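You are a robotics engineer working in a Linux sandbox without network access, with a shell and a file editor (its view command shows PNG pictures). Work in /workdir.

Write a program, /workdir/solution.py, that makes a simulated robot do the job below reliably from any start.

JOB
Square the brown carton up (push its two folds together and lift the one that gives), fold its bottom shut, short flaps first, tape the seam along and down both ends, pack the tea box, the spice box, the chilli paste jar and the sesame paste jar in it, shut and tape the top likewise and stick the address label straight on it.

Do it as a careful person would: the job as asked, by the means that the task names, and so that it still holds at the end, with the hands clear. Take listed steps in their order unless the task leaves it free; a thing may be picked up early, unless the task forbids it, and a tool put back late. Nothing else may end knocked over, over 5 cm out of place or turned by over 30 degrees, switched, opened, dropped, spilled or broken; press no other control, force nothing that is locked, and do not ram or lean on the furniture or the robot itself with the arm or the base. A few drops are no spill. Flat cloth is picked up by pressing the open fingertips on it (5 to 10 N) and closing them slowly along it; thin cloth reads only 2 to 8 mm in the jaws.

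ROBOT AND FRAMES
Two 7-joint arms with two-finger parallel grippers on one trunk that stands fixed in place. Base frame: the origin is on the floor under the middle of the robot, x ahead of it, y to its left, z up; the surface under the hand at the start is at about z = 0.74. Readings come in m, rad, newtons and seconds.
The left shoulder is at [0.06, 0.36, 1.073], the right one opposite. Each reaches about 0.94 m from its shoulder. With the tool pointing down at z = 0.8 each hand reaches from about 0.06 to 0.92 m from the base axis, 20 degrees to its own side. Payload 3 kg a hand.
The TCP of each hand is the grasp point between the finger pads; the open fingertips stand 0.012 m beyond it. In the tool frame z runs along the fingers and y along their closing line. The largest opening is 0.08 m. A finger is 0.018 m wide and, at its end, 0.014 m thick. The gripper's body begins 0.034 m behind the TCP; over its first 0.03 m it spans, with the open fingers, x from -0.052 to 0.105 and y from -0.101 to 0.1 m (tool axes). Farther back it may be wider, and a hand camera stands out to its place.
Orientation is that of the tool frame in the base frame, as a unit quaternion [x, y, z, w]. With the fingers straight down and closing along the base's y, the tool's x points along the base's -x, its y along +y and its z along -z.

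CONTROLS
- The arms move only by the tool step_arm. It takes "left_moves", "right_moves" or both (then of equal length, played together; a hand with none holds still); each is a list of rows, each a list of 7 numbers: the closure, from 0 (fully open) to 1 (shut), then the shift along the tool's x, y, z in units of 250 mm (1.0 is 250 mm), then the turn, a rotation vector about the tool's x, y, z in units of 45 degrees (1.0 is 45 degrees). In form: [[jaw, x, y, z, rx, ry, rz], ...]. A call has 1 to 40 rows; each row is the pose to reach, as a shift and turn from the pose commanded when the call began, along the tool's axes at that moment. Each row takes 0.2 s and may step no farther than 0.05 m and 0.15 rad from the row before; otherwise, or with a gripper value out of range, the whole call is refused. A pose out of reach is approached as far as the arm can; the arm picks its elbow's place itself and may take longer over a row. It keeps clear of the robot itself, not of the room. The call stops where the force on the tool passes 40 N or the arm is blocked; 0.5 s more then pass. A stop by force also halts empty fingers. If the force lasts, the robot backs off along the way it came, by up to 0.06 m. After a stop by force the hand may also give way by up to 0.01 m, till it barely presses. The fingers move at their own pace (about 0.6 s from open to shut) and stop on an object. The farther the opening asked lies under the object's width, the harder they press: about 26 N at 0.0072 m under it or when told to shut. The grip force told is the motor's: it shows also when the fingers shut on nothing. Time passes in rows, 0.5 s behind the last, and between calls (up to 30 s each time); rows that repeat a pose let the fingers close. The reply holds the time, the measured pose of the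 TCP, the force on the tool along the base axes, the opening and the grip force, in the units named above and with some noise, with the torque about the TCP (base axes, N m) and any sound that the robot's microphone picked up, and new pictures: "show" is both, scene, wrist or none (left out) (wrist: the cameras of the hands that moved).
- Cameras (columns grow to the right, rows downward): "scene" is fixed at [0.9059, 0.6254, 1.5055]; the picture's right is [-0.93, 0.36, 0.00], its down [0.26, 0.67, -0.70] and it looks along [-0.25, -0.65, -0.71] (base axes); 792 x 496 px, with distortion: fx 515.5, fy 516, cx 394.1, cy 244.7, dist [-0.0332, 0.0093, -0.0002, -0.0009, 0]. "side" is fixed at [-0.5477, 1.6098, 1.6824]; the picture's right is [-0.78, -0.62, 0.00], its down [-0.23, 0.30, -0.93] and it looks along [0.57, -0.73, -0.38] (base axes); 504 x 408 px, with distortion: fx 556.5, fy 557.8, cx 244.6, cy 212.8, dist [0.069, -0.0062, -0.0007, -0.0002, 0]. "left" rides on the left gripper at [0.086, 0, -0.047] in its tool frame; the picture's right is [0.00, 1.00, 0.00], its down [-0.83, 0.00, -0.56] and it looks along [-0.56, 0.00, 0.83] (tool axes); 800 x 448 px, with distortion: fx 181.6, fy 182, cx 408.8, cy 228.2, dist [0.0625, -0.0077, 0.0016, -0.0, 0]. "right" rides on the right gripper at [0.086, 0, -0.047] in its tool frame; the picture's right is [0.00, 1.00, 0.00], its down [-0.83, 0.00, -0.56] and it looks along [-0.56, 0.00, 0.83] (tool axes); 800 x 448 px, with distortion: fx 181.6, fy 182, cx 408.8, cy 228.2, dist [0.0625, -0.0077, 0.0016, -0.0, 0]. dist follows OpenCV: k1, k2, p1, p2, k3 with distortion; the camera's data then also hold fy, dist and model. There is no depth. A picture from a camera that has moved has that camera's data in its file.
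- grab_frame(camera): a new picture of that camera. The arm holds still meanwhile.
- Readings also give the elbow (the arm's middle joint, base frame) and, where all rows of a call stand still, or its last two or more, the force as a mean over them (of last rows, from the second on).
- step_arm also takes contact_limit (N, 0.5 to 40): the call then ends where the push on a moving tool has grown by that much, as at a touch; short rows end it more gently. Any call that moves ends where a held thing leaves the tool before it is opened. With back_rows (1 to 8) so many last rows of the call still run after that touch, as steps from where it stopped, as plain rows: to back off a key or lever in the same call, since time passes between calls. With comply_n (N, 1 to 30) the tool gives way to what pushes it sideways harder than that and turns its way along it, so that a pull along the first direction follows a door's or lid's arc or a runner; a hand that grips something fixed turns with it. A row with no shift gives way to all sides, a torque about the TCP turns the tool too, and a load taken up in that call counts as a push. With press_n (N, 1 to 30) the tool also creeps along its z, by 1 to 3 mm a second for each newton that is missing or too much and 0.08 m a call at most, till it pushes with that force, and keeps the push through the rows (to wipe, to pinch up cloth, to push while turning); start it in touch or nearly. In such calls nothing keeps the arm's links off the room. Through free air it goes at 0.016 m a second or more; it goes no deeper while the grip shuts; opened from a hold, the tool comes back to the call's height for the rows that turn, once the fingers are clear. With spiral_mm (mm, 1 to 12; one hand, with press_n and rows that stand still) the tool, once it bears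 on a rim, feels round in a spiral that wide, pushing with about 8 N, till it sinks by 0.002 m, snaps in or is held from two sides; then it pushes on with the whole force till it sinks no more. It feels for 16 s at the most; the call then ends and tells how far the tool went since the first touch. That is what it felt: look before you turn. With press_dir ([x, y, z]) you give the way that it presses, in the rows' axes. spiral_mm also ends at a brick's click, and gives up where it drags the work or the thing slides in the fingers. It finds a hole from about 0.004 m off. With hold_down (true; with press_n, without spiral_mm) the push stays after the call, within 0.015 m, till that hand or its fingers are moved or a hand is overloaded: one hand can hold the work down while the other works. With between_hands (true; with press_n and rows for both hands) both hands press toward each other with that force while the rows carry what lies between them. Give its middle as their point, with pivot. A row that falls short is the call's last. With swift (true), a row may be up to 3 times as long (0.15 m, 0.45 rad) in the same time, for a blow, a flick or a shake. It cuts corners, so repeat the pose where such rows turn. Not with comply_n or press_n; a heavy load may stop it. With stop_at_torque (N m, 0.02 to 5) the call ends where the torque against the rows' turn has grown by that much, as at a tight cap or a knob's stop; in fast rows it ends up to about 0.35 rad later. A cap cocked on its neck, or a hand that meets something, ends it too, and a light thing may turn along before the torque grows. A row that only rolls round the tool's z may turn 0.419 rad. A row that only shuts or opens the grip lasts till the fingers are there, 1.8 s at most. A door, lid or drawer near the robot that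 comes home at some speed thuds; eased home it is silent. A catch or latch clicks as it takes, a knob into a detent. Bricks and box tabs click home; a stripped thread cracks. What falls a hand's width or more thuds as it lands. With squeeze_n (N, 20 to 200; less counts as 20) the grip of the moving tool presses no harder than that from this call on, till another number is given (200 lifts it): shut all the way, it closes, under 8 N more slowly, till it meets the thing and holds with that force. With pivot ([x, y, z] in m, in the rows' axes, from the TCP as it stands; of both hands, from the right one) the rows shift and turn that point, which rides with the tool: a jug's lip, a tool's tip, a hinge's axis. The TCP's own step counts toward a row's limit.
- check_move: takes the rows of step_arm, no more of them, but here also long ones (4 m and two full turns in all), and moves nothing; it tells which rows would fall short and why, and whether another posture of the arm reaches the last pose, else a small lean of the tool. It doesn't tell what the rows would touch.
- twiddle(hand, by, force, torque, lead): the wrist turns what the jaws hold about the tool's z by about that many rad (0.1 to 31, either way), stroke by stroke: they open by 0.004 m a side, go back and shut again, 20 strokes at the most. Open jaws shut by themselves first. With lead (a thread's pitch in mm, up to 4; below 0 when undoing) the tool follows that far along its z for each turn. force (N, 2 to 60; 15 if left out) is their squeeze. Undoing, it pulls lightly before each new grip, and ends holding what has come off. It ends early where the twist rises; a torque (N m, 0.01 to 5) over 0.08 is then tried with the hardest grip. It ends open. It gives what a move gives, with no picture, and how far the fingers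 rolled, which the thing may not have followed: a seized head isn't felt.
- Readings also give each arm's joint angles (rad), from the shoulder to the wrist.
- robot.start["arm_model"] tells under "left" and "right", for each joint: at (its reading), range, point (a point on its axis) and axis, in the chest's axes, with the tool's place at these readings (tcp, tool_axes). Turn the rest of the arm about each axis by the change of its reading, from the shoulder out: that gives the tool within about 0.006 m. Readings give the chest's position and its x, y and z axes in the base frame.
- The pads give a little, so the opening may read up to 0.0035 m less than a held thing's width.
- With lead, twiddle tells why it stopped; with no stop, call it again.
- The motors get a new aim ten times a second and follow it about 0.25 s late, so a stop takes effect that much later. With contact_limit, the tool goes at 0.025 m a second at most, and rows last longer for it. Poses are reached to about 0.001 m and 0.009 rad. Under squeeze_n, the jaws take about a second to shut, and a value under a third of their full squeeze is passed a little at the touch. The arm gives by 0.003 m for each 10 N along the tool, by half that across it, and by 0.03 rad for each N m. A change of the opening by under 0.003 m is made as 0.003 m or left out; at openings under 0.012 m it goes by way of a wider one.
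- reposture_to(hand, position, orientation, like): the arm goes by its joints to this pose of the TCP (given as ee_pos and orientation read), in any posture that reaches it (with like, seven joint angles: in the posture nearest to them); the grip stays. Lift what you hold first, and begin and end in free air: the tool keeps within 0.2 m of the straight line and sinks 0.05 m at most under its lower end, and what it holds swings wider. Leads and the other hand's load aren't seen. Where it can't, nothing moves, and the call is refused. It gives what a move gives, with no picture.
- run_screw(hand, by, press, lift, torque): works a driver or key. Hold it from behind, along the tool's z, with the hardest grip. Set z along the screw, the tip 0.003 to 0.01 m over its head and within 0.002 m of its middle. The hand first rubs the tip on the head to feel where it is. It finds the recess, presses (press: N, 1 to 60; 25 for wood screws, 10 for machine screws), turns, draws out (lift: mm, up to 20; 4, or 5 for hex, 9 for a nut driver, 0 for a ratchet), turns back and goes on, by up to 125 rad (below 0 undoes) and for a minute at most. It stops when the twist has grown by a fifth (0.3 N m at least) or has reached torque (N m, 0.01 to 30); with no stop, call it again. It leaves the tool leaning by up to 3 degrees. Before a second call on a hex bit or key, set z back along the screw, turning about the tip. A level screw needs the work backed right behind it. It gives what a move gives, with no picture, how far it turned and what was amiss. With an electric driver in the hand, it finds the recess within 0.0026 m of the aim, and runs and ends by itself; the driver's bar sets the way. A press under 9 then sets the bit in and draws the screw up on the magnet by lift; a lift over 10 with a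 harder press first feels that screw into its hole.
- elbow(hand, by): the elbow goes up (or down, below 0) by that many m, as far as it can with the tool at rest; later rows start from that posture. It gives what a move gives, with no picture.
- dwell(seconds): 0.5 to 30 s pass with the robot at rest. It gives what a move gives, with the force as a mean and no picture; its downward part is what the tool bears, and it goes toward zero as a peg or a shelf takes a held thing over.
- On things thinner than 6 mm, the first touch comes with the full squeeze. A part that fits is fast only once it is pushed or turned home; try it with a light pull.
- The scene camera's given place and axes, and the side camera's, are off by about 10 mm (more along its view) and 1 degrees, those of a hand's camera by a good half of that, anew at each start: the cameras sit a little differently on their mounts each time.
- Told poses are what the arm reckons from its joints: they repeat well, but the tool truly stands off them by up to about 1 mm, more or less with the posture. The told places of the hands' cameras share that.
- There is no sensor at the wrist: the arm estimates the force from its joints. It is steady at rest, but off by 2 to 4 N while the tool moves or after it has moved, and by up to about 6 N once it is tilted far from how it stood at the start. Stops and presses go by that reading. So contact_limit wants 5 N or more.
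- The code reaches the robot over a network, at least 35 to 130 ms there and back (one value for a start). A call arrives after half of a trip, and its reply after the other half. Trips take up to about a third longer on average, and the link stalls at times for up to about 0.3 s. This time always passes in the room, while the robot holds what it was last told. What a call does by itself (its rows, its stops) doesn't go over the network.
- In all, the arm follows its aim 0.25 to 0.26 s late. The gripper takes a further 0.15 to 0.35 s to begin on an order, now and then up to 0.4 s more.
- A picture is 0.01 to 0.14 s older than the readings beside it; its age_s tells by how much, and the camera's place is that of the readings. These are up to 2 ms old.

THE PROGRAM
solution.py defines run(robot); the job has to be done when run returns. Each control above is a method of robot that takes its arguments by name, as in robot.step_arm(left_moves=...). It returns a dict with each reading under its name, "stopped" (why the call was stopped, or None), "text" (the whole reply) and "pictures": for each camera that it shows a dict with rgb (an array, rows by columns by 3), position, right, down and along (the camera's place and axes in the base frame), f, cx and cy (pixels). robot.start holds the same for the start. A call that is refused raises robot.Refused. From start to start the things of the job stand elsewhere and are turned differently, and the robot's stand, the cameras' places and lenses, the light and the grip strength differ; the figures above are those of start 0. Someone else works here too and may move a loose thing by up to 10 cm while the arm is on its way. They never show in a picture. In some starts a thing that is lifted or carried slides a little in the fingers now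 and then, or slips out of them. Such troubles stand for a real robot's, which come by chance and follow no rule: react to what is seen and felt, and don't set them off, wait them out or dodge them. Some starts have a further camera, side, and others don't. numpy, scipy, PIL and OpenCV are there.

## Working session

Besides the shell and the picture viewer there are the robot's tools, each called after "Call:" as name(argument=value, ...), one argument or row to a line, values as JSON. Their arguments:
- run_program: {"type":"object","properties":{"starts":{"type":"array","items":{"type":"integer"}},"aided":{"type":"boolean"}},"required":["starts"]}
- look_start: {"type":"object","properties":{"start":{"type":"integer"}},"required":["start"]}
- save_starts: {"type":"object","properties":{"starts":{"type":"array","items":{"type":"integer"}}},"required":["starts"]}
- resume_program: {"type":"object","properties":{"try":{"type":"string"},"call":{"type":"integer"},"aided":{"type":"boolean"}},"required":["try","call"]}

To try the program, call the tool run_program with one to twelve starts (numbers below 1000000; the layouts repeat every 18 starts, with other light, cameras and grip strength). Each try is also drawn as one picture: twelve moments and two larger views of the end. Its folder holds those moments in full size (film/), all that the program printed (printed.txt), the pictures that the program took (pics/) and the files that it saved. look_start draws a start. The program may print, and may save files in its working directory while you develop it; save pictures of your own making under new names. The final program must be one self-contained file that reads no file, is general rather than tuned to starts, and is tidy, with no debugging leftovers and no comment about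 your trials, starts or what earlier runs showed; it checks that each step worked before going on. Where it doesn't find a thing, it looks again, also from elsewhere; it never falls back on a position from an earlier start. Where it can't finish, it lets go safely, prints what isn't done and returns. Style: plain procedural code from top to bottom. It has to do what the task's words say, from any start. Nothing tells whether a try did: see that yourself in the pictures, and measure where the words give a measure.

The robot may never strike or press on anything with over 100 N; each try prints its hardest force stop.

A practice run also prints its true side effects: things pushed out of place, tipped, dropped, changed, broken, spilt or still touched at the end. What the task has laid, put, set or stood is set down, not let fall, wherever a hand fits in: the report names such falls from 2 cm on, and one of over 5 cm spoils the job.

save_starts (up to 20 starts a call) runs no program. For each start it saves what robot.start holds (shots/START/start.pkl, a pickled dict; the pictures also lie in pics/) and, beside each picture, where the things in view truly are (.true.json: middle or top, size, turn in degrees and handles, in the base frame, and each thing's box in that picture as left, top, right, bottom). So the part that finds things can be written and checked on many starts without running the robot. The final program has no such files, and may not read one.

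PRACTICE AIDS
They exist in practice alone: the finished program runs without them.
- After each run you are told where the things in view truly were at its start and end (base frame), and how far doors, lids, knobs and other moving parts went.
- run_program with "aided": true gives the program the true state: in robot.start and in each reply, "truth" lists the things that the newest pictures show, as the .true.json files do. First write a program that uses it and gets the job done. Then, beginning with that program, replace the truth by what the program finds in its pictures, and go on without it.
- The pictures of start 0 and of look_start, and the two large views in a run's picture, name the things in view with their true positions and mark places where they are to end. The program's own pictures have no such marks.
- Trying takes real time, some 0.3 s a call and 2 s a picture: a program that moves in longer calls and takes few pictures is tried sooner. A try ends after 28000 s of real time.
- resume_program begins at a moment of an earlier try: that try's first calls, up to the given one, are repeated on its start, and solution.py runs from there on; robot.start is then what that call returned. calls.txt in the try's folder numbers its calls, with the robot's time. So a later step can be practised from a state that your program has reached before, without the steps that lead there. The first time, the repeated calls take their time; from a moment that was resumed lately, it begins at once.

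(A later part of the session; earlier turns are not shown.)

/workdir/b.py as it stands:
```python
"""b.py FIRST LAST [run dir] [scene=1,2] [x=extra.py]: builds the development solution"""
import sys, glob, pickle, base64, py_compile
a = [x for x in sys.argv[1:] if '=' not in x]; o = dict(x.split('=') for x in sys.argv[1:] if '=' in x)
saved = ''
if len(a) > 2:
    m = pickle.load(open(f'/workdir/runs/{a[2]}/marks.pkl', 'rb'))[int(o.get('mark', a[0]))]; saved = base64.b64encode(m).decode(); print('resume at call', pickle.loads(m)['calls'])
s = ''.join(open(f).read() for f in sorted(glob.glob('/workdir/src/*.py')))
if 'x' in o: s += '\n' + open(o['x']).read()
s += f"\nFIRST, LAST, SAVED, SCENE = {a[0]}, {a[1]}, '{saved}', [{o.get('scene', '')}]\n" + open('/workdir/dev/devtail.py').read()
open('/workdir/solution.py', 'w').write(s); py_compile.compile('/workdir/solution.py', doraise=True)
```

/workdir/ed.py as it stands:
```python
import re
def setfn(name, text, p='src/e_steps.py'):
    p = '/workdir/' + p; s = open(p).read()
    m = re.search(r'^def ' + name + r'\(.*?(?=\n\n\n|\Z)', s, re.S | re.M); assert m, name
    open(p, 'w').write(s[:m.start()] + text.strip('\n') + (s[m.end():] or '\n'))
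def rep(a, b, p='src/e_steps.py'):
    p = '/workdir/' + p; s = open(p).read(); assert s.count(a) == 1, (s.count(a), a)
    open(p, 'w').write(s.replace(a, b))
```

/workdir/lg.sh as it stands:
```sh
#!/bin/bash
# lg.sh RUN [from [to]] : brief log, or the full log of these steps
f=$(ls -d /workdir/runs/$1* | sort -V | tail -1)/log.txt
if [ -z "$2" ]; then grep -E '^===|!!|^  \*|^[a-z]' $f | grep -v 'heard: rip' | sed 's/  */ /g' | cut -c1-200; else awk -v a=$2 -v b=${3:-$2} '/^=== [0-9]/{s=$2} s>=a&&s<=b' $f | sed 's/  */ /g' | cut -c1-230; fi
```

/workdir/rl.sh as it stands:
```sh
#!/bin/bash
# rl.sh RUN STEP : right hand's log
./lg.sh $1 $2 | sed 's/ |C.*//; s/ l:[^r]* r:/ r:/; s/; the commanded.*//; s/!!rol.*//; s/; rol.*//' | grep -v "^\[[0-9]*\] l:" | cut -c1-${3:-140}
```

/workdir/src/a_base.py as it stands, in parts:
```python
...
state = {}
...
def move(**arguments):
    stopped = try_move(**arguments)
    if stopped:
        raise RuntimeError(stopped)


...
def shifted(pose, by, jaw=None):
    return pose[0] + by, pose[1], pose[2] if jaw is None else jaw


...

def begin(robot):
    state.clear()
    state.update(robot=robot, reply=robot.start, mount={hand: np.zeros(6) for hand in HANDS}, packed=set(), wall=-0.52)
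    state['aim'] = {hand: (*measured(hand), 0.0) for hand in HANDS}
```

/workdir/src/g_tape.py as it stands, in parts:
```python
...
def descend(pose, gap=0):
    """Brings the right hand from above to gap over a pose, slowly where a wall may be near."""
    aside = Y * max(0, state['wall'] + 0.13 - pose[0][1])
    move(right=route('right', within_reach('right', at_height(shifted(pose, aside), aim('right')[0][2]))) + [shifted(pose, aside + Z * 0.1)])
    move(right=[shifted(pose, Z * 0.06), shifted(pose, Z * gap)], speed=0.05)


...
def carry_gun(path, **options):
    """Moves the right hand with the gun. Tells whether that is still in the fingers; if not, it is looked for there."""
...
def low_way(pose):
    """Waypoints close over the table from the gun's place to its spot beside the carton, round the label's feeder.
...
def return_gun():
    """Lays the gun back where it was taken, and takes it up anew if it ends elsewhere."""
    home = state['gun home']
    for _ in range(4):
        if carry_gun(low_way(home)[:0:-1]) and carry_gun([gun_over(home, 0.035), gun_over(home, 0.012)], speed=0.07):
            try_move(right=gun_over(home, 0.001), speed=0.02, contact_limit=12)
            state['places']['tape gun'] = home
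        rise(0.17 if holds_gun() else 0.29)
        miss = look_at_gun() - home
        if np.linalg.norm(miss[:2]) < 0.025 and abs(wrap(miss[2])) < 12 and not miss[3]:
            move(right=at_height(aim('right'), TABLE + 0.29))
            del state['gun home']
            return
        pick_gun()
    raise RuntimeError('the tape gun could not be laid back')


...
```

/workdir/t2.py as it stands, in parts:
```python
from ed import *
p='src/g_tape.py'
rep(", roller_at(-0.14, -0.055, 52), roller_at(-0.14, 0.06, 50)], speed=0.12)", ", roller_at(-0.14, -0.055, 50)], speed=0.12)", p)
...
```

```bash
cd /workdir && ./rl.sh 071 18 220
```

```text
=== 18 tape t=777.8
[258] r:597,-197,849 F-2,0,0 w0 q-0.2,0.4,0.5,2.2,-0.3,0.6,0.5 el263,-358,1329 
[259] elbow r:597,-196,849 F-2,-0,-0 w0 q0.1,0.4,0.2,2.2,-0.1,0.6,0.4 el253,-321,1334 !!right hand out of reach, approached as far as the arm can: row 1 
[260] r:603,-442,848 e-2,0,-1 F-1,0,-0 w0 q-0.3,0.4,0.1,2.2,-0.1,0.6,-0.5 el246,-403,1338 
[261] elbow r:603,-441,848 e-2,0,-1 F-1,0,-1 w0 q-0.3,0.4,0.1,2.2,-0.1,0.6,-0.5 el246,-403,1338 !!right hand out of reach, approached as far as the arm can: row 1 
[262] r:659,-444,804 e-2,1,0 F-1,-0,0 w0 q-0.4,0.6,0.2,2.1,0.0,0.2,-0.6 el286,-435,1296 
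[263] elbow r:660,-445,804 e-2,-0,0 F-1,-0,-0 w0 q-0.4,0.6,0.2,2.1,0.0,0.2,-0.6 el287,-435,1296 !!right hand out of reach, approached as far as the arm can: row 1 
[264] r:596,-196,849 F-1,0,0 w0 q0.2,0.4,0.1,2.2,-0.1,0.6,0.4 el252,-318,1334 
[265] r:660,-445,804 e-2,-0,-1 F-2,-0,0 w0 q-0.4,0.6,0.2,2.1,0.1,0.2,-0.6 el287,-433,1296 
The carton is packed, taped and labelled.
[267] r:660,-446,1059 F-0,0,-2 w16 q-0.4,0.1,0.3,2.1,0.2,0.8,-0.6 el165,-385,1381 
[268] reposture_to l:550,360,1100 e-48,106,40 F1,1,-2 w80 q-0.1,-0.2,-0.0,2.2,0.2,1.1,-1.7 el82,362,1399 
[269] reposture_to r:550,-360,1099 e-112,85,39 F-2,0,-0 w16 q-0.1,-0.2,0.1,2.2,0.2,1.1,-1.7 el82,-358,1399 
```

```bash
cd /workdir && python3 - <<'E'
from ed import *
g='src/g_tape.py'
rep('''def begin(robot):''','''def raise_elbow(hand):
    """Swings the elbow to its top while the hand stays where it is."""
    state['reply'] = state['robot'].elbow(hand=hand, by=0.2)


def begin(robot):''','src/a_base.py')
rep('''    move(right=[shifted(pose, Z * 0.06), shifted(pose, Z * gap)], speed=0.05)''','''    raise_elbow('right')
    move(right=[shifted(pose, Z * 0.06), shifted(pose, Z * gap)], speed=0.05)''',g)
rep('''    for _ in range(4):
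        if carry_gun(low_way(home)[:0:-1])''','''    for _ in range(4):
        carry_gun(low_way(home)[2])
        raise_elbow('right')
        if carry_gun(low_way(home)[1])''',g)
E
sed -n '/^def carry_gun/,/^def gun_over/p' src/g_tape.py
```

```text
def carry_gun(path, **options):
    """Moves the right hand with the gun. Tells whether that is still in the fingers; if not, it is looked for there."""
    stopped = holds_gun() and try_move(right=path, **options)
    if not holds_gun():
        state['places']['tape gun'] = vec(*aim('right')[0][:2], 0, -1)
    elif stopped:
        raise RuntimeError(stopped)
    return holds_gun()


def gun_over(pose, height, nod=0):
```

```bash
cd /workdir && python3 b.py 0 19 && rm -rf /tmp/src_072 && cp -r src /tmp/src_072
```

```text
(no output)
```

Call:
run_program(
  starts=[24,25,26,27,28,29,30,31,32,33,34,35],
  aided=true,
)

```text
start 24: the program ran to its end; ended at 489 s after 193 calls; force stops 3, the hardest at 49 N; side effects: none; picture: runs/072_start24/film.png
truly, at the start (base frame, m): brown carton middle [0.577, 0.01, 0.742], turned -83.0 degrees; tea box middle [0.406, 0.295, 0.777], turned -156.0 degrees; brown carton inside top [0.532, 0.004, 0.818], turned -83.0 degrees; spice box middle [0.574, 0.203, 0.775], turned -110.0 degrees; chilli paste jar middle [0.409, 0.186, 0.777], turned 53.0 degrees; sesame paste jar middle [0.662, 0.21, 0.773], turned -99.0 degrees; address label middle [0.771, -0.308, 0.815], turned -88.0 degrees; brown carton back top flap middle [0.684, -0.128, 0.751], turned to 0.0 degrees (shut 90.0, open 0.0); brown carton back wall middle [0.596, -0.139, 0.751], turned to 178.0 degrees (shut 90.0, open 0.0); label feeder middle [0.797, -0.307, 0.777],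 turned -88.0 degrees; brown carton back bottom flap middle [0.507, -0.15, 0.751], turned to 0.0 degrees (shut 90.0, open 0.0); brown carton front top flap middle [0.665, 0.021, 0.742], turned to 0.0 degrees (shut 90.0, open 0.0); red tape gun middle [0.612, -0.458, 0.769], turned 3.0 degrees; brown carton left top flap middle [0.657, 0.051, 0.748], turned to 0.0 degrees (shut 90.0, open 0.0); carton leaflet middle [0.877, 0.043, 0.873], turned -93.0 degrees; brown carton left wall middle [0.573, 0.04, 0.748], turned to 2.0 degrees (shut 90.0, open 0.0)
truly, at the end (base frame, m): brown carton middle [0.546, 0.027, 0.866], turned -10.0 degrees; tea box middle [0.58, 0.735, 0.777], turned 90.0 degrees; brown carton inside top [0.559, 0.103, 0.911], turned -10.0 degrees; spice box middle [0.48, 0.632, 0.775], turned -90.0 degrees; chilli paste jar middle [0.48, 0.734, 0.777], turned -42.0 degrees; sesame paste jar middle [0.58, 0.631, 0.773], turned -124.0 degrees; address label middle [0.771, -0.308, 0.815], turned -88.0 degrees; brown carton back bottom flap middle [0.572, 0.14, 0.917], turned to 90.2 degrees (shut 90.0, open 0.0); brown carton back wall middle [0.579, 0.177, 0.866], turned to 92.4 degrees (shut 90.0, open 0.0); brown carton left bottom flap middle [0.495, 0.113, 0.913], turned to 89.9 degrees (shut 90.0, open 0.0); brown carton right bottom flap middle [0.63, 0.092, 0.913], turned to 89.9 degrees (shut 90.0, open 0.0); brown carton left wall middle [0.457, 0.121, 0.866], turned to 87.6 degrees (shut 90.0, open 0.0); brown carton front bottom flap middle [0.553, 0.065, 0.917], turned to 90.2 degrees (shut 90.0, open 0.0); red tape gun middle [0.616, -0.458, 0.769], turned 4.0 degrees; brown carton back top flap middle [0.579, 0.176, 0.778], turned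 to 1.3 degrees (shut 90.0, open 0.0); brown carton right wall middle [0.668, 0.083, 0.866], turned to 87.6 degrees (shut 90.0, open 0.0)
truly, parts that move: brown carton back top flap turns from 90 (shut) to 0 (open) degrees: 0 at the start, 0 to 3.7 on the way, 1.3 at the end; brown carton back wall turns from 90 (shut) to 0 (open) degrees: 178 at the start, 45 to 178 on the way, 92.4 at the end; brown carton back bottom flap turns from 90 (shut) to 0 (open) degrees: 0 at the start, 0 to 90.3 on the way, 90.2 at the end; brown carton front top flap turns from 90 (shut) to 0 (open) degrees: 0 at the start, -1.6 to 4.3 on the way, -1.3 at the end; brown carton left top flap turns from 90 (shut) to 0 (open) degrees: 0 at the start, 0 to 0 on the way, 0 at the end; brown carton left wall turns from 90 (shut) to 0 (open) degrees: 2 at the start, 2 to 135 on the way, 87.6 at the end; brown carton left bottom flap turns from 90 (shut) to 0 (open) degrees: 0 at the start, 0 to 112.1 on the way, 89.9 at the end; brown carton front bottom flap turns from 90 (shut) to 0 (open) degrees: 0 at the start, 0 to 90.4 on the way, 90.2 at the end

start 25: the program ran to its end; ended at 834 s after 329 calls; force stops 0; side effects: none; picture: runs/072_start25/film.png
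truly, at the start (base frame, m): brown carton middle [0.52, 0.027, 0.742], turned -2.0 degrees; tea box middle [0.438, 0.341, 0.777], turned -123.0 degrees; brown carton inside top [0.518, -0.017, 0.818], turned -2.0 degrees; spice box middle [0.753, 0.223, 0.775], turned -30.0 degrees; chilli paste jar middle [0.63, 0.232, 0.777], turned -170.0 degrees; sesame paste jar middle [0.513, 0.245, 0.773], turned -112.0 degrees; address label middle [0.714, -0.24, 0.815], turned -102.0 degrees; label feeder middle [0.74, -0.245, 0.777], turned -102.0 degrees; brown carton back bottom flap middle [0.666, -0.067, 0.751], turned to 0.0 degrees (shut 90.0, open 0.0); brown carton front bottom flap middle [0.516, -0.061, 0.742], turned to 0.0 degrees (shut 90.0, open 0.0); brown carton right bottom flap middle [0.696, -0.064, 0.744], turned to -0.0 degrees (shut 90.0, open 0.0); brown carton left bottom flap middle [0.487, -0.056, 0.748], turned to 0.0 degrees (shut 90.0, open 0.0); red tape gun middle [0.616, -0.419, 0.769], turned 7.0 degrees; brown carton left top flap middle [0.493, 0.113, 0.748], turned to 0.0 degrees (shut 90.0, open 0.0); brown carton back wall middle [0.67, 0.022, 0.751], turned to 178.0 degrees (shut 90.0, open 0.0); brown carton front top flap middle [0.523, 0.116, 0.742], turned to 0.0 degrees (shut 90.0, open 0.0)
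truly, at the end (base frame, m): brown carton middle [0.581, -0.041, 0.792], turned 178.0 degrees; tea box middle [0.541, 0.069, 0.785], turned -91.0 degrees; brown carton inside top [0.584, 0.036, 0.748], turned 178.0 degrees; spice box middle [0.624, 0.069, 0.782], turned -91.0 degrees; chilli paste jar middle [0.624, -0.005, 0.784], turned 100.0 degrees; sesame paste jar middle [0.536, -0.002, 0.78], turned -111.0 degrees; address label middle [0.579, 0.069, 0.845], turned -91.0 degrees; red tape gun middle [0.628, -0.421, 0.769], turned 8.0 degrees; brown carton back top flap middle [0.578, 0.074, 0.843], turned to 90.2 degrees (shut 90.0, open 0.0); label feeder middle [0.739, -0.246, 0.777], turned -100.0 degrees; brown carton back wall middle [0.58, 0.113, 0.792], turned to 92.6 degrees (shut 90.0, open 0.0); brown carton right top flap middle [0.512, 0.039, 0.839], turned to 89.9 degrees (shut 90.0, open 0.0); brown carton left top flap middle [0.649, 0.032, 0.839], turned to 89.9 degrees (shut 90.0, open 0.0); brown carton front top flap middle [0.583, -0.003, 0.843], turned to 90.2 degrees (shut 90.0, open 0.0)
truly, parts that move: brown carton back bottom flap turns from 90 (shut) to 0 (open) degrees: 0 at the start, 0 to 90.3 on the way, 90 at the end; brown carton front bottom flap turns from 90 (shut) to 0 (open) degrees: 0 at the start, 0 to 90.4 on the way, 90 at the end; brown carton right bottom flap turns from 90 (shut) to 0 (open) degrees: -0 at the start, -0.1 to 107 on the way, 89.7 at the end; brown carton left bottom flap turns from 90 (shut) to 0 (open) degrees: 0 at the start, 0 to 114.2 on the way, 89.7 at the end; brown carton left top flap turns from 90 (shut) to 0 (open) degrees: 0 at the start, -101 to 102.5 on the way, 89.9 at the end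; brown carton back wall turns from 90 (shut) to 0 (open) degrees: 178 at the start, 45 to 178 on the way, 92.6 at the end; brown carton front top flap turns from 90 (shut) to 0 (open) degrees: 0 at the start, -100.5 to 90.3 on the way, 90.2 at the end; brown carton back top flap turns from 90 (shut) to 0 (open) degrees: 0 at the start, -101 to 90.3 on the way, 90.2 at the end

start 26: the program ran to its end; ended at 1230 s after 539 calls; force stops 0; side effects: none; picture: runs/072_start26/film.png
truly, at the start (base frame, m): brown carton middle [0.624, -0.103, 0.742], turned -83.0 degrees; tea box middle [0.631, 0.087, 0.777], turned 116.0 degrees; brown carton inside top [0.579, -0.108, 0.818], turned -83.0 degrees; spice box middle [0.519, 0.193, 0.775], turned 60.0 degrees; chilli paste jar middle [0.805, 0.118, 0.777], turned 128.0 degrees; sesame paste jar middle [0.616, 0.181, 0.773], turned 35.0 degrees; address label middle [0.891, -0.436, 0.815], turned -74.0 degrees; brown carton back bottom flap middle [0.553, -0.262, 0.751], turned to 0.0 degrees (shut 90.0, open 0.0); brown carton right bottom flap middle [0.56, -0.292, 0.744], turned to -0.0 degrees (shut 90.0, open 0.0); brown carton back wall middle [0.641, -0.252, 0.751], turned to 178.0 degrees (shut 90.0, open 0.0); brown carton front bottom flap middle [0.535, -0.113, 0.742], turned to 0.0 degrees (shut 90.0, open 0.0); brown carton left bottom flap middle [0.536, -0.083, 0.748], turned to 0.0 degrees (shut 90.0, open 0.0); brown carton left wall middle [0.62, -0.073, 0.748], turned to 2.0 degrees (shut 90.0, open 0.0); brown carton back top flap middle [0.729, -0.242, 0.751], turned to 0.0 degrees (shut 90.0, open 0.0); brown carton front top flap middle [0.712, -0.093, 0.742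], turned to 0.0 degrees (shut 90.0, open 0.0); brown carton left top flap middle [0.705, -0.063, 0.748], turned to 0.0 degrees (shut 90.0, open 0.0)
truly, at the end (base frame, m): brown carton middle [0.601, -0.047, 0.792], turned 179.0 degrees; tea box middle [0.559, 0.062, 0.785], turned 89.0 degrees; brown carton inside top [0.603, 0.03, 0.748], turned 179.0 degrees; spice box middle [0.644, 0.062, 0.782], turned 88.0 degrees; chilli paste jar middle [0.644, -0.009, 0.784], turned 38.0 degrees; sesame paste jar middle [0.556, -0.009, 0.78], turned 23.0 degrees; address label middle [0.891, -0.436, 0.815], turned -74.0 degrees; brown carton back top flap middle [0.598, 0.078, 0.868], turned to 48.8 degrees (shut 90.0, open 0.0); brown carton back wall middle [0.599, 0.107, 0.792], turned to 92.3 degrees (shut 90.0, open 0.0); red tape gun middle [0.7, -0.526, 0.769], turned -3.0 degrees; brown carton front top flap middle [0.602, -0.018, 0.868], turned to 48.6 degrees (shut 90.0, open 0.0); brown carton right top flap middle [0.531, 0.033, 0.84], turned to 88.6 degrees (shut 90.0, open 0.0); brown carton left top flap middle [0.669, 0.027, 0.84], turned to 88.6 degrees (shut 90.0, open 0.0)
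truly, parts that move: brown carton back bottom flap turns from 90 (shut) to 0 (open) degrees: 0 at the start, 0 to 90.3 on the way, 90 at the end; brown carton right bottom flap turns from 90 (shut) to 0 (open) degrees: -0 at the start, -0 to 109.8 on the way, 89.7 at the end; brown carton back wall turns from 90 (shut) to 0 (open) degrees: 178 at the start, 45 to 178 on the way, 92.3 at the end; brown carton front bottom flap turns from 90 (shut) to 0 (open) degrees: 0 at the start, 0 to 90.3 on the way, 90 at the end; brown carton left bottom flap turns from 90 (shut) to 0 (open) degrees: 0 at the start, 0 to 110.7 on the way, 89.7 at the end; brown carton left wall turns from 90 (shut) to 0 (open) degrees: 2 at the start, 2 to 135 on the way, 87.7 at the end; brown carton back top flap turns from 90 (shut) to 0 (open) degrees: 0 at the start, -100.1 to 90.3 on the way, 48.8 at the end; brown carton front top flap turns from 90 (shut) to 0 (open) degrees: 0 at the start, -101 to 90.3 on the way, 48.6 at the end

start 27: the program ran to its end; ended at 872 s after 350 calls; force stops 0; side effects: none; picture: runs/072_start27/film.png
truly, at the start (base frame, m): brown carton middle [0.627, 0.03, 0.742], turned -71.0 degrees; tea box middle [0.671, 0.327, 0.777], turned -81.0 degrees; brown carton inside top [0.585, 0.015, 0.818], turned -71.0 degrees; spice box middle [0.637, 0.213, 0.775], turned 142.0 degrees; chilli paste jar middle [0.866, 0.182, 0.777], turned -15.0 degrees; sesame paste jar middle [0.759, 0.247, 0.773], turned 84.0 degrees; address label middle [0.916, -0.255, 0.815], turned -91.0 degrees; brown carton back bottom flap middle [0.592, -0.141, 0.751], turned to 0.0 degrees (shut 90.0, open 0.0); brown carton back wall middle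 [0.676, -0.112, 0.751], turned to 178.0 degrees (shut 90.0, open 0.0); brown carton front bottom flap middle [0.543, 0.001, 0.742], turned to 0.0 degrees (shut 90.0, open 0.0); brown carton left bottom flap middle [0.537, 0.03, 0.748], turned to 0.0 degrees (shut 90.0, open 0.0); red tape gun middle [0.709, -0.31, 0.769], turned 17.0 degrees; brown carton left wall middle [0.617, 0.058, 0.748], turned to 2.0 degrees (shut 90.0, open 0.0); brown carton back top flap middle [0.76, -0.083, 0.751], turned to 0.0 degrees (shut 90.0, open 0.0); brown carton front top flap middle [0.711, 0.059, 0.742], turned to 0.0 degrees (shut 90.0, open 0.0); brown carton left top flap middle [0.698, 0.086, 0.748], turned to 0.0 degrees (shut 90.0, open 0.0)
truly, at the end (base frame, m): brown carton middle [0.602, -0.045, 0.792], turned 179.0 degrees; tea box middle [0.56, 0.066, 0.785], turned -91.0 degrees; brown carton inside top [0.604, 0.032, 0.748], turned 179.0 degrees; spice box middle [0.646, 0.065, 0.782], turned 88.0 degrees; chilli paste jar middle [0.645, -0.006, 0.784], turned -101.0 degrees; sesame paste jar middle [0.557, -0.004, 0.78], turned 80.0 degrees; address label middle [0.601, 0.066, 0.845], turned -91.0 degrees; red tape gun middle [0.72, -0.313, 0.769], turned 19.0 degrees; brown carton back top flap middle [0.599, 0.071, 0.843], turned to 90.2 degrees (shut 90.0, open 0.0); brown carton back wall middle [0.6, 0.109, 0.792], turned to 92.4 degrees (shut 90.0, open 0.0); brown carton right top flap middle [0.532, 0.035, 0.839], turned to 89.9 degrees (shut 90.0, open 0.0); brown carton left top flap middle [0.669, 0.029, 0.839], turned to 89.9 degrees (shut 90.0, open 0.0); brown carton front top flap middle [0.603, -0.007, 0.843], turned to 90.2 degrees (shut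 90.0, open 0.0)
truly, parts that move: brown carton back bottom flap turns from 90 (shut) to 0 (open) degrees: 0 at the start, 0 to 90.3 on the way, 90 at the end; brown carton back wall turns from 90 (shut) to 0 (open) degrees: 178 at the start, 45 to 178 on the way, 92.4 at the end; brown carton front bottom flap turns from 90 (shut) to 0 (open) degrees: 0 at the start, 0 to 90.4 on the way, 90 at the end; brown carton left bottom flap turns from 90 (shut) to 0 (open) degrees: 0 at the start, 0 to 111.4 on the way, 89.7 at the end; brown carton left wall turns from 90 (shut) to 0 (open) degrees: 2 at the start, 2 to 135 on the way, 87.6 at the end; brown carton back top flap turns from 90 (shut) to 0 (open) degrees: 0 at the start, -100.1 to 90.3 on the way, 90.2 at the end; brown carton front top flap turns from 90 (shut) to 0 (open) degrees: 0 at the start, -100.6 to 90.3 on the way, 90.2 at the end; brown carton left top flap turns from 90 (shut) to 0 (open) degrees: 0 at the start, -100.8 to 102.5 on the way, 89.9 at the end

start 28: the program ran to its end; ended at 574 s after 244 calls; force stops 0; side effects: none; picture: runs/072_start28/film.png
truly, at the start (base frame, m): brown carton middle [0.534, 0.059, 0.742], turned -58.0 degrees; tea box middle [0.759, 0.347, 0.777], turned -4.0 degrees; brown carton inside top [0.496, 0.036, 0.818], turned -58.0 degrees; spice box middle [0.699, 0.123, 0.775], turned -81.0 degrees; chilli paste jar middle [0.493, 0.322, 0.777], turned -18.0 degrees; sesame paste jar middle [0.67, 0.245, 0.773], turned 37.0 degrees; address label middle [0.882, -0.262, 0.815], turned -89.0 degrees; brown carton back bottom flap middle [0.539, -0.115, 0.751], turned to 0.0 degrees (shut 90.0, open 0.0); brown carton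 back wall middle [0.614, -0.067, 0.751], turned to 178.0 degrees (shut 90.0, open 0.0); brown carton front bottom flap middle [0.459, 0.012, 0.742], turned to 0.0 degrees (shut 90.0, open 0.0); brown carton left bottom flap middle [0.446, 0.04, 0.748], turned to 0.0 degrees (shut 90.0, open 0.0); brown carton left wall middle [0.518, 0.085, 0.748], turned to 2.0 degrees (shut 90.0, open 0.0); brown carton back top flap middle [0.689, -0.02, 0.751], turned to 0.0 degrees (shut 90.0, open 0.0); brown carton left top flap middle [0.59, 0.13, 0.748], turned to 0.0 degrees (shut 90.0, open 0.0); brown carton front top flap middle [0.609, 0.107, 0.742], turned to 0.0 degrees (shut 90.0, open 0.0); red tape gun middle [0.603, -0.403, 0.769], turned 22.0 degrees
truly, at the end (base frame, m): brown carton middle [0.577, -0.047, 0.866], turned 0.0 degrees; tea box middle [0.479, 0.678, 0.777], turned -90.0 degrees; brown carton inside top [0.577, 0.03, 0.911], turned 0.0 degrees; spice box middle [0.479, 0.785, 0.775], turned -90.0 degrees; chilli paste jar middle [0.58, 0.783, 0.777], turned -117.0 degrees; sesame paste jar middle [0.58, 0.678, 0.773], turned 40.0 degrees; address label middle [0.882, -0.262, 0.815], turned -89.0 degrees; red tape gun middle [0.615, -0.399, 0.769], turned 22.0 degrees; brown carton back bottom flap middle [0.583, 0.068, 0.917], turned to 90.3 degrees (shut 90.0, open 0.0); brown carton back wall middle [0.583, 0.107, 0.866], turned to 92.5 degrees (shut 90.0, open 0.0); brown carton left bottom flap middle [0.512, 0.028, 0.913], turned to 90.0 degrees (shut 90.0, open 0.0); brown carton right bottom flap middle [0.649, 0.031, 0.913], turned to 90.0 degrees (shut 90.0, open 0.0); brown carton front bottom flap middle [0.577, -0.009, 0.917],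 turned to 90.2 degrees (shut 90.0, open 0.0); brown carton left wall middle [0.473, 0.03, 0.866], turned to 87.5 degrees (shut 90.0, open 0.0); brown carton back top flap middle [0.583, 0.105, 0.778], turned to 1.8 degrees (shut 90.0, open 0.0); brown carton right wall middle [0.687, 0.03, 0.866], turned to 87.5 degrees (shut 90.0, open 0.0)
truly, parts that move: brown carton back bottom flap turns from 90 (shut) to 0 (open) degrees: 0 at the start, 0 to 90.3 on the way, 90.3 at the end; brown carton back wall turns from 90 (shut) to 0 (open) degrees: 178 at the start, 45 to 178 on the way, 92.5 at the end; brown carton front bottom flap turns from 90 (shut) to 0 (open) degrees: 0 at the start, 0 to 90.4 on the way, 90.2 at the end; brown carton left bottom flap turns from 90 (shut) to 0 (open) degrees: 0 at the start, 0 to 110.1 on the way, 90 at the end; brown carton left wall turns from 90 (shut) to 0 (open) degrees: 2 at the start, 2 to 135 on the way, 87.5 at the end; brown carton back top flap turns from 90 (shut) to 0 (open) degrees: 0 at the start, 0 to 2.9 on the way, 1.8 at the end; brown carton left top flap turns from 90 (shut) to 0 (open) degrees: 0 at the start, 0 to 0 on the way, 0 at the end; brown carton front top flap turns from 90 (shut) to 0 (open) degrees: 0 at the start, 0 to 2.8 on the way, 1.2 at the end

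start 29: the program ran to its end; ended at 1003 s after 412 calls; force stops 0; side effects: none; picture: runs/072_start29/film.png
truly, at the start (base frame, m): brown carton middle [0.666, -0.014, 0.742], turned -87.0 degrees; tea box middle [0.789, 0.19, 0.777], turned 177.0 degrees; brown carton inside top [0.621, -0.016, 0.818], turned -87.0 degrees; spice box middle [0.596, 0.204, 0.775], turned 147.0 degrees; chilli paste jar middle [0.699, 0.211, 0.777], turned 19.0 degrees; sesame paste jar middle [0.877, 0.136, 0.773], turned 173.0 degrees; address label middle [0.923, -0.302, 0.815], turned -88.0 degrees; brown carton back bottom flap middle [0.584, -0.168, 0.751], turned to 0.0 degrees (shut 90.0, open 0.0); brown carton back wall middle [0.673, -0.164, 0.751], turned to 178.0 degrees (shut 90.0, open 0.0); brown carton back top flap middle [0.762, -0.159, 0.751], turned to 0.0 degrees (shut 90.0, open 0.0); brown carton front bottom flap middle [0.577, -0.018, 0.742], turned to 0.0 degrees (shut 90.0, open 0.0); brown carton left bottom flap middle [0.58, 0.012, 0.748], turned to 0.0 degrees (shut 90.0, open 0.0); brown carton left wall middle [0.664, 0.016, 0.748], turned to 2.0 degrees (shut 90.0, open 0.0); brown carton front top flap middle [0.755, -0.01, 0.742], turned to 0.0 degrees (shut 90.0, open 0.0); brown carton left top flap middle [0.749, 0.02, 0.748], turned to 0.0 degrees (shut 90.0, open 0.0); label feeder middle [0.949, -0.301, 0.777], turned -88.0 degrees
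truly, at the end (base frame, m): brown carton middle [0.635, -0.045, 0.792], turned 177.0 degrees; tea box middle [0.598, 0.067, 0.785], turned 88.0 degrees; brown carton inside top [0.64, 0.032, 0.748], turned 177.0 degrees; spice box middle [0.683, 0.062, 0.782], turned 87.0 degrees; chilli paste jar middle [0.68, -0.01, 0.784], turned 7.0 degrees; sesame paste jar middle [0.592, -0.003, 0.78], turned 100.0 degrees; address label middle [0.639, 0.065, 0.845], turned -94.0 degrees; brown carton back top flap middle [0.639, 0.07, 0.843], turned to 90.2 degrees (shut 90.0, open 0.0); brown carton back wall middle [0.641, 0.109, 0.792], turned to 91.3 degrees (shut 90.0, open 0.0); brown carton right top flap middle [0.57, 0.036, 0.839], turned to 89.9 degrees (shut 90.0, open 0.0); brown carton front top flap middle [0.638, -0.007, 0.843], turned to 90.2 degrees (shut 90.0, open 0.0); brown carton right wall middle [0.532, 0.038, 0.792], turned to 88.7 degrees (shut 90.0, open 0.0)
truly, parts that move: brown carton back bottom flap turns from 90 (shut) to 0 (open) degrees: 0 at the start, 0 to 90.3 on the way, 90 at the end; brown carton back wall turns from 90 (shut) to 0 (open) degrees: 178 at the start, 45 to 178 on the way, 91.3 at the end; brown carton back top flap turns from 90 (shut) to 0 (open) degrees: 0 at the start, -100.6 to 90.3 on the way, 90.2 at the end; brown carton front bottom flap turns from 90 (shut) to 0 (open) degrees: 0 at the start, 0 to 90.3 on the way, 90 at the end; brown carton left bottom flap turns from 90 (shut) to 0 (open) degrees: 0 at the start, 0 to 109.2 on the way, 89.7 at the end; brown carton left wall turns from 90 (shut) to 0 (open) degrees: 2 at the start, 2 to 135 on the way, 88.7 at the end; brown carton front top flap turns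 from 90 (shut) to 0 (open) degrees: 0 at the start, -100.4 to 90.3 on the way, 90.2 at the end; brown carton left top flap turns from 90 (shut) to 0 (open) degrees: 0 at the start, -101.2 to 102.5 on the way, 89.9 at the end

start 30: the program ran to its end; ended at 817 s after 327 calls; force stops 0; side effects: none; picture: runs/072_start30/film.png
truly, at the start (base frame, m): brown carton middle [0.464, -0.088, 0.742], turned -70.0 degrees; tea box middle [0.616, 0.083, 0.777], turned 78.0 degrees; brown carton inside top [0.422, -0.103, 0.818], turned -70.0 degrees; spice box middle [0.691, 0.199, 0.775], turned 61.0 degrees; chilli paste jar middle [0.732, -0.068, 0.777], turned 37.0 degrees; sesame paste jar middle [0.539, 0.223, 0.773], turned -160.0 degrees; address label middle [0.799, -0.436, 0.815], turned -84.0 degrees; brown carton back wall middle [0.516, -0.228, 0.751], turned to 178.0 degrees (shut 90.0, open 0.0); brown carton back top flap middle [0.599, -0.197, 0.751], turned to 0.0 degrees (shut 90.0, open 0.0); brown carton back bottom flap middle [0.433, -0.259, 0.751], turned to 0.0 degrees (shut 90.0, open 0.0); red tape gun middle [0.552, -0.502, 0.769], turned 18.0 degrees; brown carton front top flap middle [0.547, -0.057, 0.742], turned to 0.0 degrees (shut 90.0, open 0.0); brown carton left wall middle [0.453, -0.06, 0.748], turned to 2.0 degrees (shut 90.0, open 0.0); brown carton left top flap middle [0.533, -0.03, 0.748], turned to 0.0 degrees (shut 90.0, open 0.0); brown carton front bottom flap middle [0.38, -0.119, 0.742], turned to 0.0 degrees (shut 90.0, open 0.0); label feeder middle [0.825, -0.433, 0.777], turned -84.0 degrees
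truly, at the end (base frame, m): brown carton middle [0.584, -0.044, 0.792], turned 180.0 degrees; tea box middle [0.537, 0.067, 0.785], turned 91.0 degrees; brown carton inside top [0.584, 0.032, 0.748], turned 180.0 degrees; spice box middle [0.624, 0.065, 0.782], turned 90.0 degrees; chilli paste jar middle [0.625, -0.006, 0.784], turned -51.0 degrees; sesame paste jar middle [0.537, -0.007, 0.78], turned -161.0 degrees; address label middle [0.579, 0.064, 0.845], turned -89.0 degrees; red tape gun middle [0.556, -0.505, 0.769], turned 19.0 degrees; brown carton back top flap middle [0.577, 0.071, 0.843], turned to 90.2 degrees (shut 90.0, open 0.0); brown carton back wall middle [0.577, 0.109, 0.792], turned to 92.6 degrees (shut 90.0, open 0.0); brown carton right top flap middle [0.512, 0.034, 0.839], turned to 89.9 degrees (shut 90.0, open 0.0); brown carton left top flap middle [0.649, 0.031, 0.839], turned to 89.9 degrees (shut 90.0, open 0.0); label feeder middle [0.825, -0.433, 0.777], turned -84.0 degrees; brown carton front top flap middle [0.584, -0.006, 0.843], turned to 90.2 degrees (shut 90.0, open 0.0)
truly, parts that move: brown carton back wall turns from 90 (shut) to 0 (open) degrees: 178 at the start, 45 to 178 on the way, 92.6 at the end; brown carton back top flap turns from 90 (shut) to 0 (open) degrees: 0 at the start, -100.6 to 90.3 on the way, 90.2 at the end; brown carton back bottom flap turns from 90 (shut) to 0 (open) degrees: 0 at the start, 0 to 90.3 on the way, 90 at the end; brown carton front top flap turns from 90 (shut) to 0 (open) degrees: 0 at the start, -100.7 to 90.3 on the way, 90.2 at the end; brown carton left wall turns from 90 (shut) to 0 (open) degrees: 2 at the start, 2 to 135 on the way, 87.4 at the end; brown carton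 left top flap turns from 90 (shut) to 0 (open) degrees: 0 at the start, -101.9 to 102.5 on the way, 89.9 at the end; brown carton front bottom flap turns from 90 (shut) to 0 (open) degrees: 0 at the start, 0 to 90.3 on the way, 90 at the end; brown carton left bottom flap turns from 90 (shut) to 0 (open) degrees: 0 at the start, 0 to 110.3 on the way, 89.7 at the end

start 31: the program ran to its end; ended at 137 s after 57 calls; force stops 0; side effects: none; picture: runs/072_start31/film.png
truly, at the start (base frame, m): brown carton middle [0.632, -0.179, 0.742], turned -65.0 degrees; tea box middle [0.553, 0.056, 0.777], turned -144.0 degrees; brown carton inside top [0.592, -0.198, 0.818], turned -65.0 degrees; spice box middle [0.506, 0.19, 0.775], turned 150.0 degrees; chilli paste jar middle [0.727, 0.051, 0.777], turned -22.0 degrees; sesame paste jar middle [0.824, -0.021, 0.773], turned 128.0 degrees; address label middle [0.888, -0.432, 0.815], turned -86.0 degrees; brown carton left bottom flap middle [0.542, -0.187, 0.748], turned to 0.0 degrees (shut 90.0, open 0.0); brown carton front bottom flap middle [0.552, -0.216, 0.742], turned to 0.0 degrees (shut 90.0, open 0.0); brown carton back bottom flap middle [0.615, -0.352, 0.751], turned to 0.0 degrees (shut 90.0, open 0.0); brown carton left wall middle [0.619, -0.152, 0.748], turned to 2.0 degrees (shut 90.0, open 0.0); brown carton back wall middle [0.695, -0.315, 0.751], turned to 178.0 degrees (shut 90.0, open 0.0); brown carton left top flap middle [0.696, -0.116, 0.748], turned to 0.0 degrees (shut 90.0, open 0.0); brown carton front top flap middle [0.713, -0.141, 0.742], turned to 0.0 degrees (shut 90.0, open 0.0); brown carton back top flap middle [0.776, -0.277, 0.751], turned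 to 0.0 degrees (shut 90.0, open 0.0)
truly, at the end (base frame, m): brown carton middle [0.632, -0.179, 0.742], turned -65.0 degrees; tea box middle [0.519, 0.675, 0.777], turned -90.0 degrees; brown carton inside top [0.592, -0.198, 0.818], turned -65.0 degrees; spice box middle [0.62, 0.675, 0.775], turned 90.0 degrees; chilli paste jar middle [0.62, 0.569, 0.777], turned -25.0 degrees; sesame paste jar middle [0.869, -0.056, 0.773], turned 128.0 degrees; address label middle [0.888, -0.432, 0.815], turned -86.0 degrees; brown carton back bottom flap middle [0.615, -0.352, 0.751], turned to 0.0 degrees (shut 90.0, open 0.0); brown carton back wall middle [0.695, -0.315, 0.751], turned to 178.0 degrees (shut 90.0, open 0.0); brown carton front bottom flap middle [0.552, -0.216, 0.742], turned to 0.0 degrees (shut 90.0, open 0.0); brown carton left bottom flap middle [0.542, -0.187, 0.748], turned to 0.0 degrees (shut 90.0, open 0.0); brown carton left wall middle [0.619, -0.152, 0.748], turned to 2.0 degrees (shut 90.0, open 0.0); brown carton back top flap middle [0.776, -0.277, 0.751], turned to 0.0 degrees (shut 90.0, open 0.0); brown carton right top flap middle [0.785, -0.306, 0.744], turned to -0.0 degrees (shut 90.0, open 0.0); red tape gun middle [0.731, -0.587, 0.769], turned 5.0 degrees
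truly, parts that move: brown carton left bottom flap turns from 90 (shut) to 0 (open) degrees: 0 at the start, 0 to 0 on the way, 0 at the end; brown carton front bottom flap turns from 90 (shut) to 0 (open) degrees: 0 at the start, 0 to 0 on the way, 0 at the end; brown carton back bottom flap turns from 90 (shut) to 0 (open) degrees: 0 at the start, 0 to 0 on the way, 0 at the end; brown carton left wall turns from 90 (shut) to 0 (open) degrees: 2 at the start, 2 to 2 on the way, 2 at the end; brown carton back wall turns from 90 (shut) to 0 (open) degrees: 178 at the start, 178 to 178 on the way, 178 at the end; brown carton left top flap turns from 90 (shut) to 0 (open) degrees: 0 at the start, 0 to 0 on the way, 0 at the end; brown carton front top flap turns from 90 (shut) to 0 (open) degrees: 0 at the start, 0 to 0 on the way, 0 at the end; brown carton back top flap turns from 90 (shut) to 0 (open) degrees: 0 at the start, 0 to 0 on the way, 0 at the end

start 32: the program ran to its end; ended at 861 s after 349 calls; force stops 0; side effects: none; picture: runs/072_start32/film.png
truly, at the start (base frame, m): brown carton middle [0.658, -0.034, 0.742], turned -74.0 degrees; tea box middle [0.574, 0.186, 0.777], turned 140.0 degrees; brown carton inside top [0.615, -0.046, 0.818], turned -74.0 degrees; spice box middle [0.683, 0.289, 0.775], turned 163.0 degrees; chilli paste jar middle [0.664, 0.209, 0.777], turned -85.0 degrees; sesame paste jar middle [0.853, 0.311, 0.773], turned -172.0 degrees; address label middle [0.926, -0.34, 0.815], turned -88.0 degrees; brown carton back bottom flap middle [0.612, -0.202, 0.751], turned to 0.0 degrees (shut 90.0, open 0.0); brown carton back wall middle [0.698, -0.179, 0.751], turned to 178.0 degrees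 (shut 90.0, open 0.0); brown carton front bottom flap middle [0.572, -0.058, 0.742], turned to 0.0 degrees (shut 90.0, open 0.0); brown carton left bottom flap middle [0.568, -0.028, 0.748], turned to 0.0 degrees (shut 90.0, open 0.0); brown carton left wall middle [0.649, -0.005, 0.748], turned to 2.0 degrees (shut 90.0, open 0.0); brown carton back top flap middle [0.783, -0.155, 0.751], turned to 0.0 degrees (shut 90.0, open 0.0); red tape gun middle [0.697, -0.439, 0.769], turned 5.0 degrees; brown carton front top flap middle [0.743, -0.01, 0.742], turned to 0.0 degrees (shut 90.0, open 0.0); brown carton left top flap middle [0.731, 0.018, 0.748], turned to 0.0 degrees (shut 90.0, open 0.0)
truly, at the end (base frame, m): brown carton middle [0.602, -0.044, 0.792], turned 179.0 degrees; tea box middle [0.559, 0.069, 0.785], turned 88.0 degrees; brown carton inside top [0.604, 0.033, 0.748], turned 179.0 degrees; spice box middle [0.645, 0.066, 0.782], turned -92.0 degrees; chilli paste jar middle [0.644, -0.006, 0.784], turned 172.0 degrees; sesame paste jar middle [0.555, -0.003, 0.78], turned 99.0 degrees; address label middle [0.6, 0.066, 0.845], turned -91.0 degrees; red tape gun middle [0.702, -0.437, 0.769], turned 6.0 degrees; brown carton back top flap middle [0.598, 0.071, 0.843], turned to 90.2 degrees (shut 90.0, open 0.0); brown carton back wall middle [0.599, 0.11, 0.792], turned to 92.6 degrees (shut 90.0, open 0.0); brown carton right top flap middle [0.532, 0.036, 0.839], turned to 89.9 degrees (shut 90.0, open 0.0); brown carton left top flap middle [0.669, 0.029, 0.839], turned to 89.9 degrees (shut 90.0, open 0.0); brown carton front top flap middle [0.603, -0.006, 0.843], turned to 90.2 degrees (shut 90.0, open 0.0)
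truly, parts that move: brown carton back bottom flap turns from 90 (shut) to 0 (open) degrees: 0 at the start, -0.1 to 90.3 on the way, 90 at the end; brown carton back wall turns from 90 (shut) to 0 (open) degrees: 178 at the start, 45 to 178 on the way, 92.6 at the end; brown carton front bottom flap turns from 90 (shut) to 0 (open) degrees: 0 at the start, 0 to 90.3 on the way, 90 at the end; brown carton left bottom flap turns from 90 (shut) to 0 (open) degrees: 0 at the start, 0 to 111.5 on the way, 89.7 at the end; brown carton left wall turns from 90 (shut) to 0 (open) degrees: 2 at the start, 2 to 135 on the way, 87.4 at the end; brown carton back top flap turns from 90 (shut) to 0 (open) degrees: 0 at the start, -101 to 90.3 on the way, 90.2 at the end; brown carton front top flap turns from 90 (shut) to 0 (open) degrees: 0 at the start, -100.7 to 90.3 on the way, 90.2 at the end; brown carton left top flap turns from 90 (shut) to 0 (open) degrees: 0 at the start, -101.7 to 102.5 on the way, 89.9 at the end

start 33: the program ran to its end; ended at 508 s after 194 calls; force stops 3, the hardest at 55 N; side effects: none; picture: runs/072_start33/film.png
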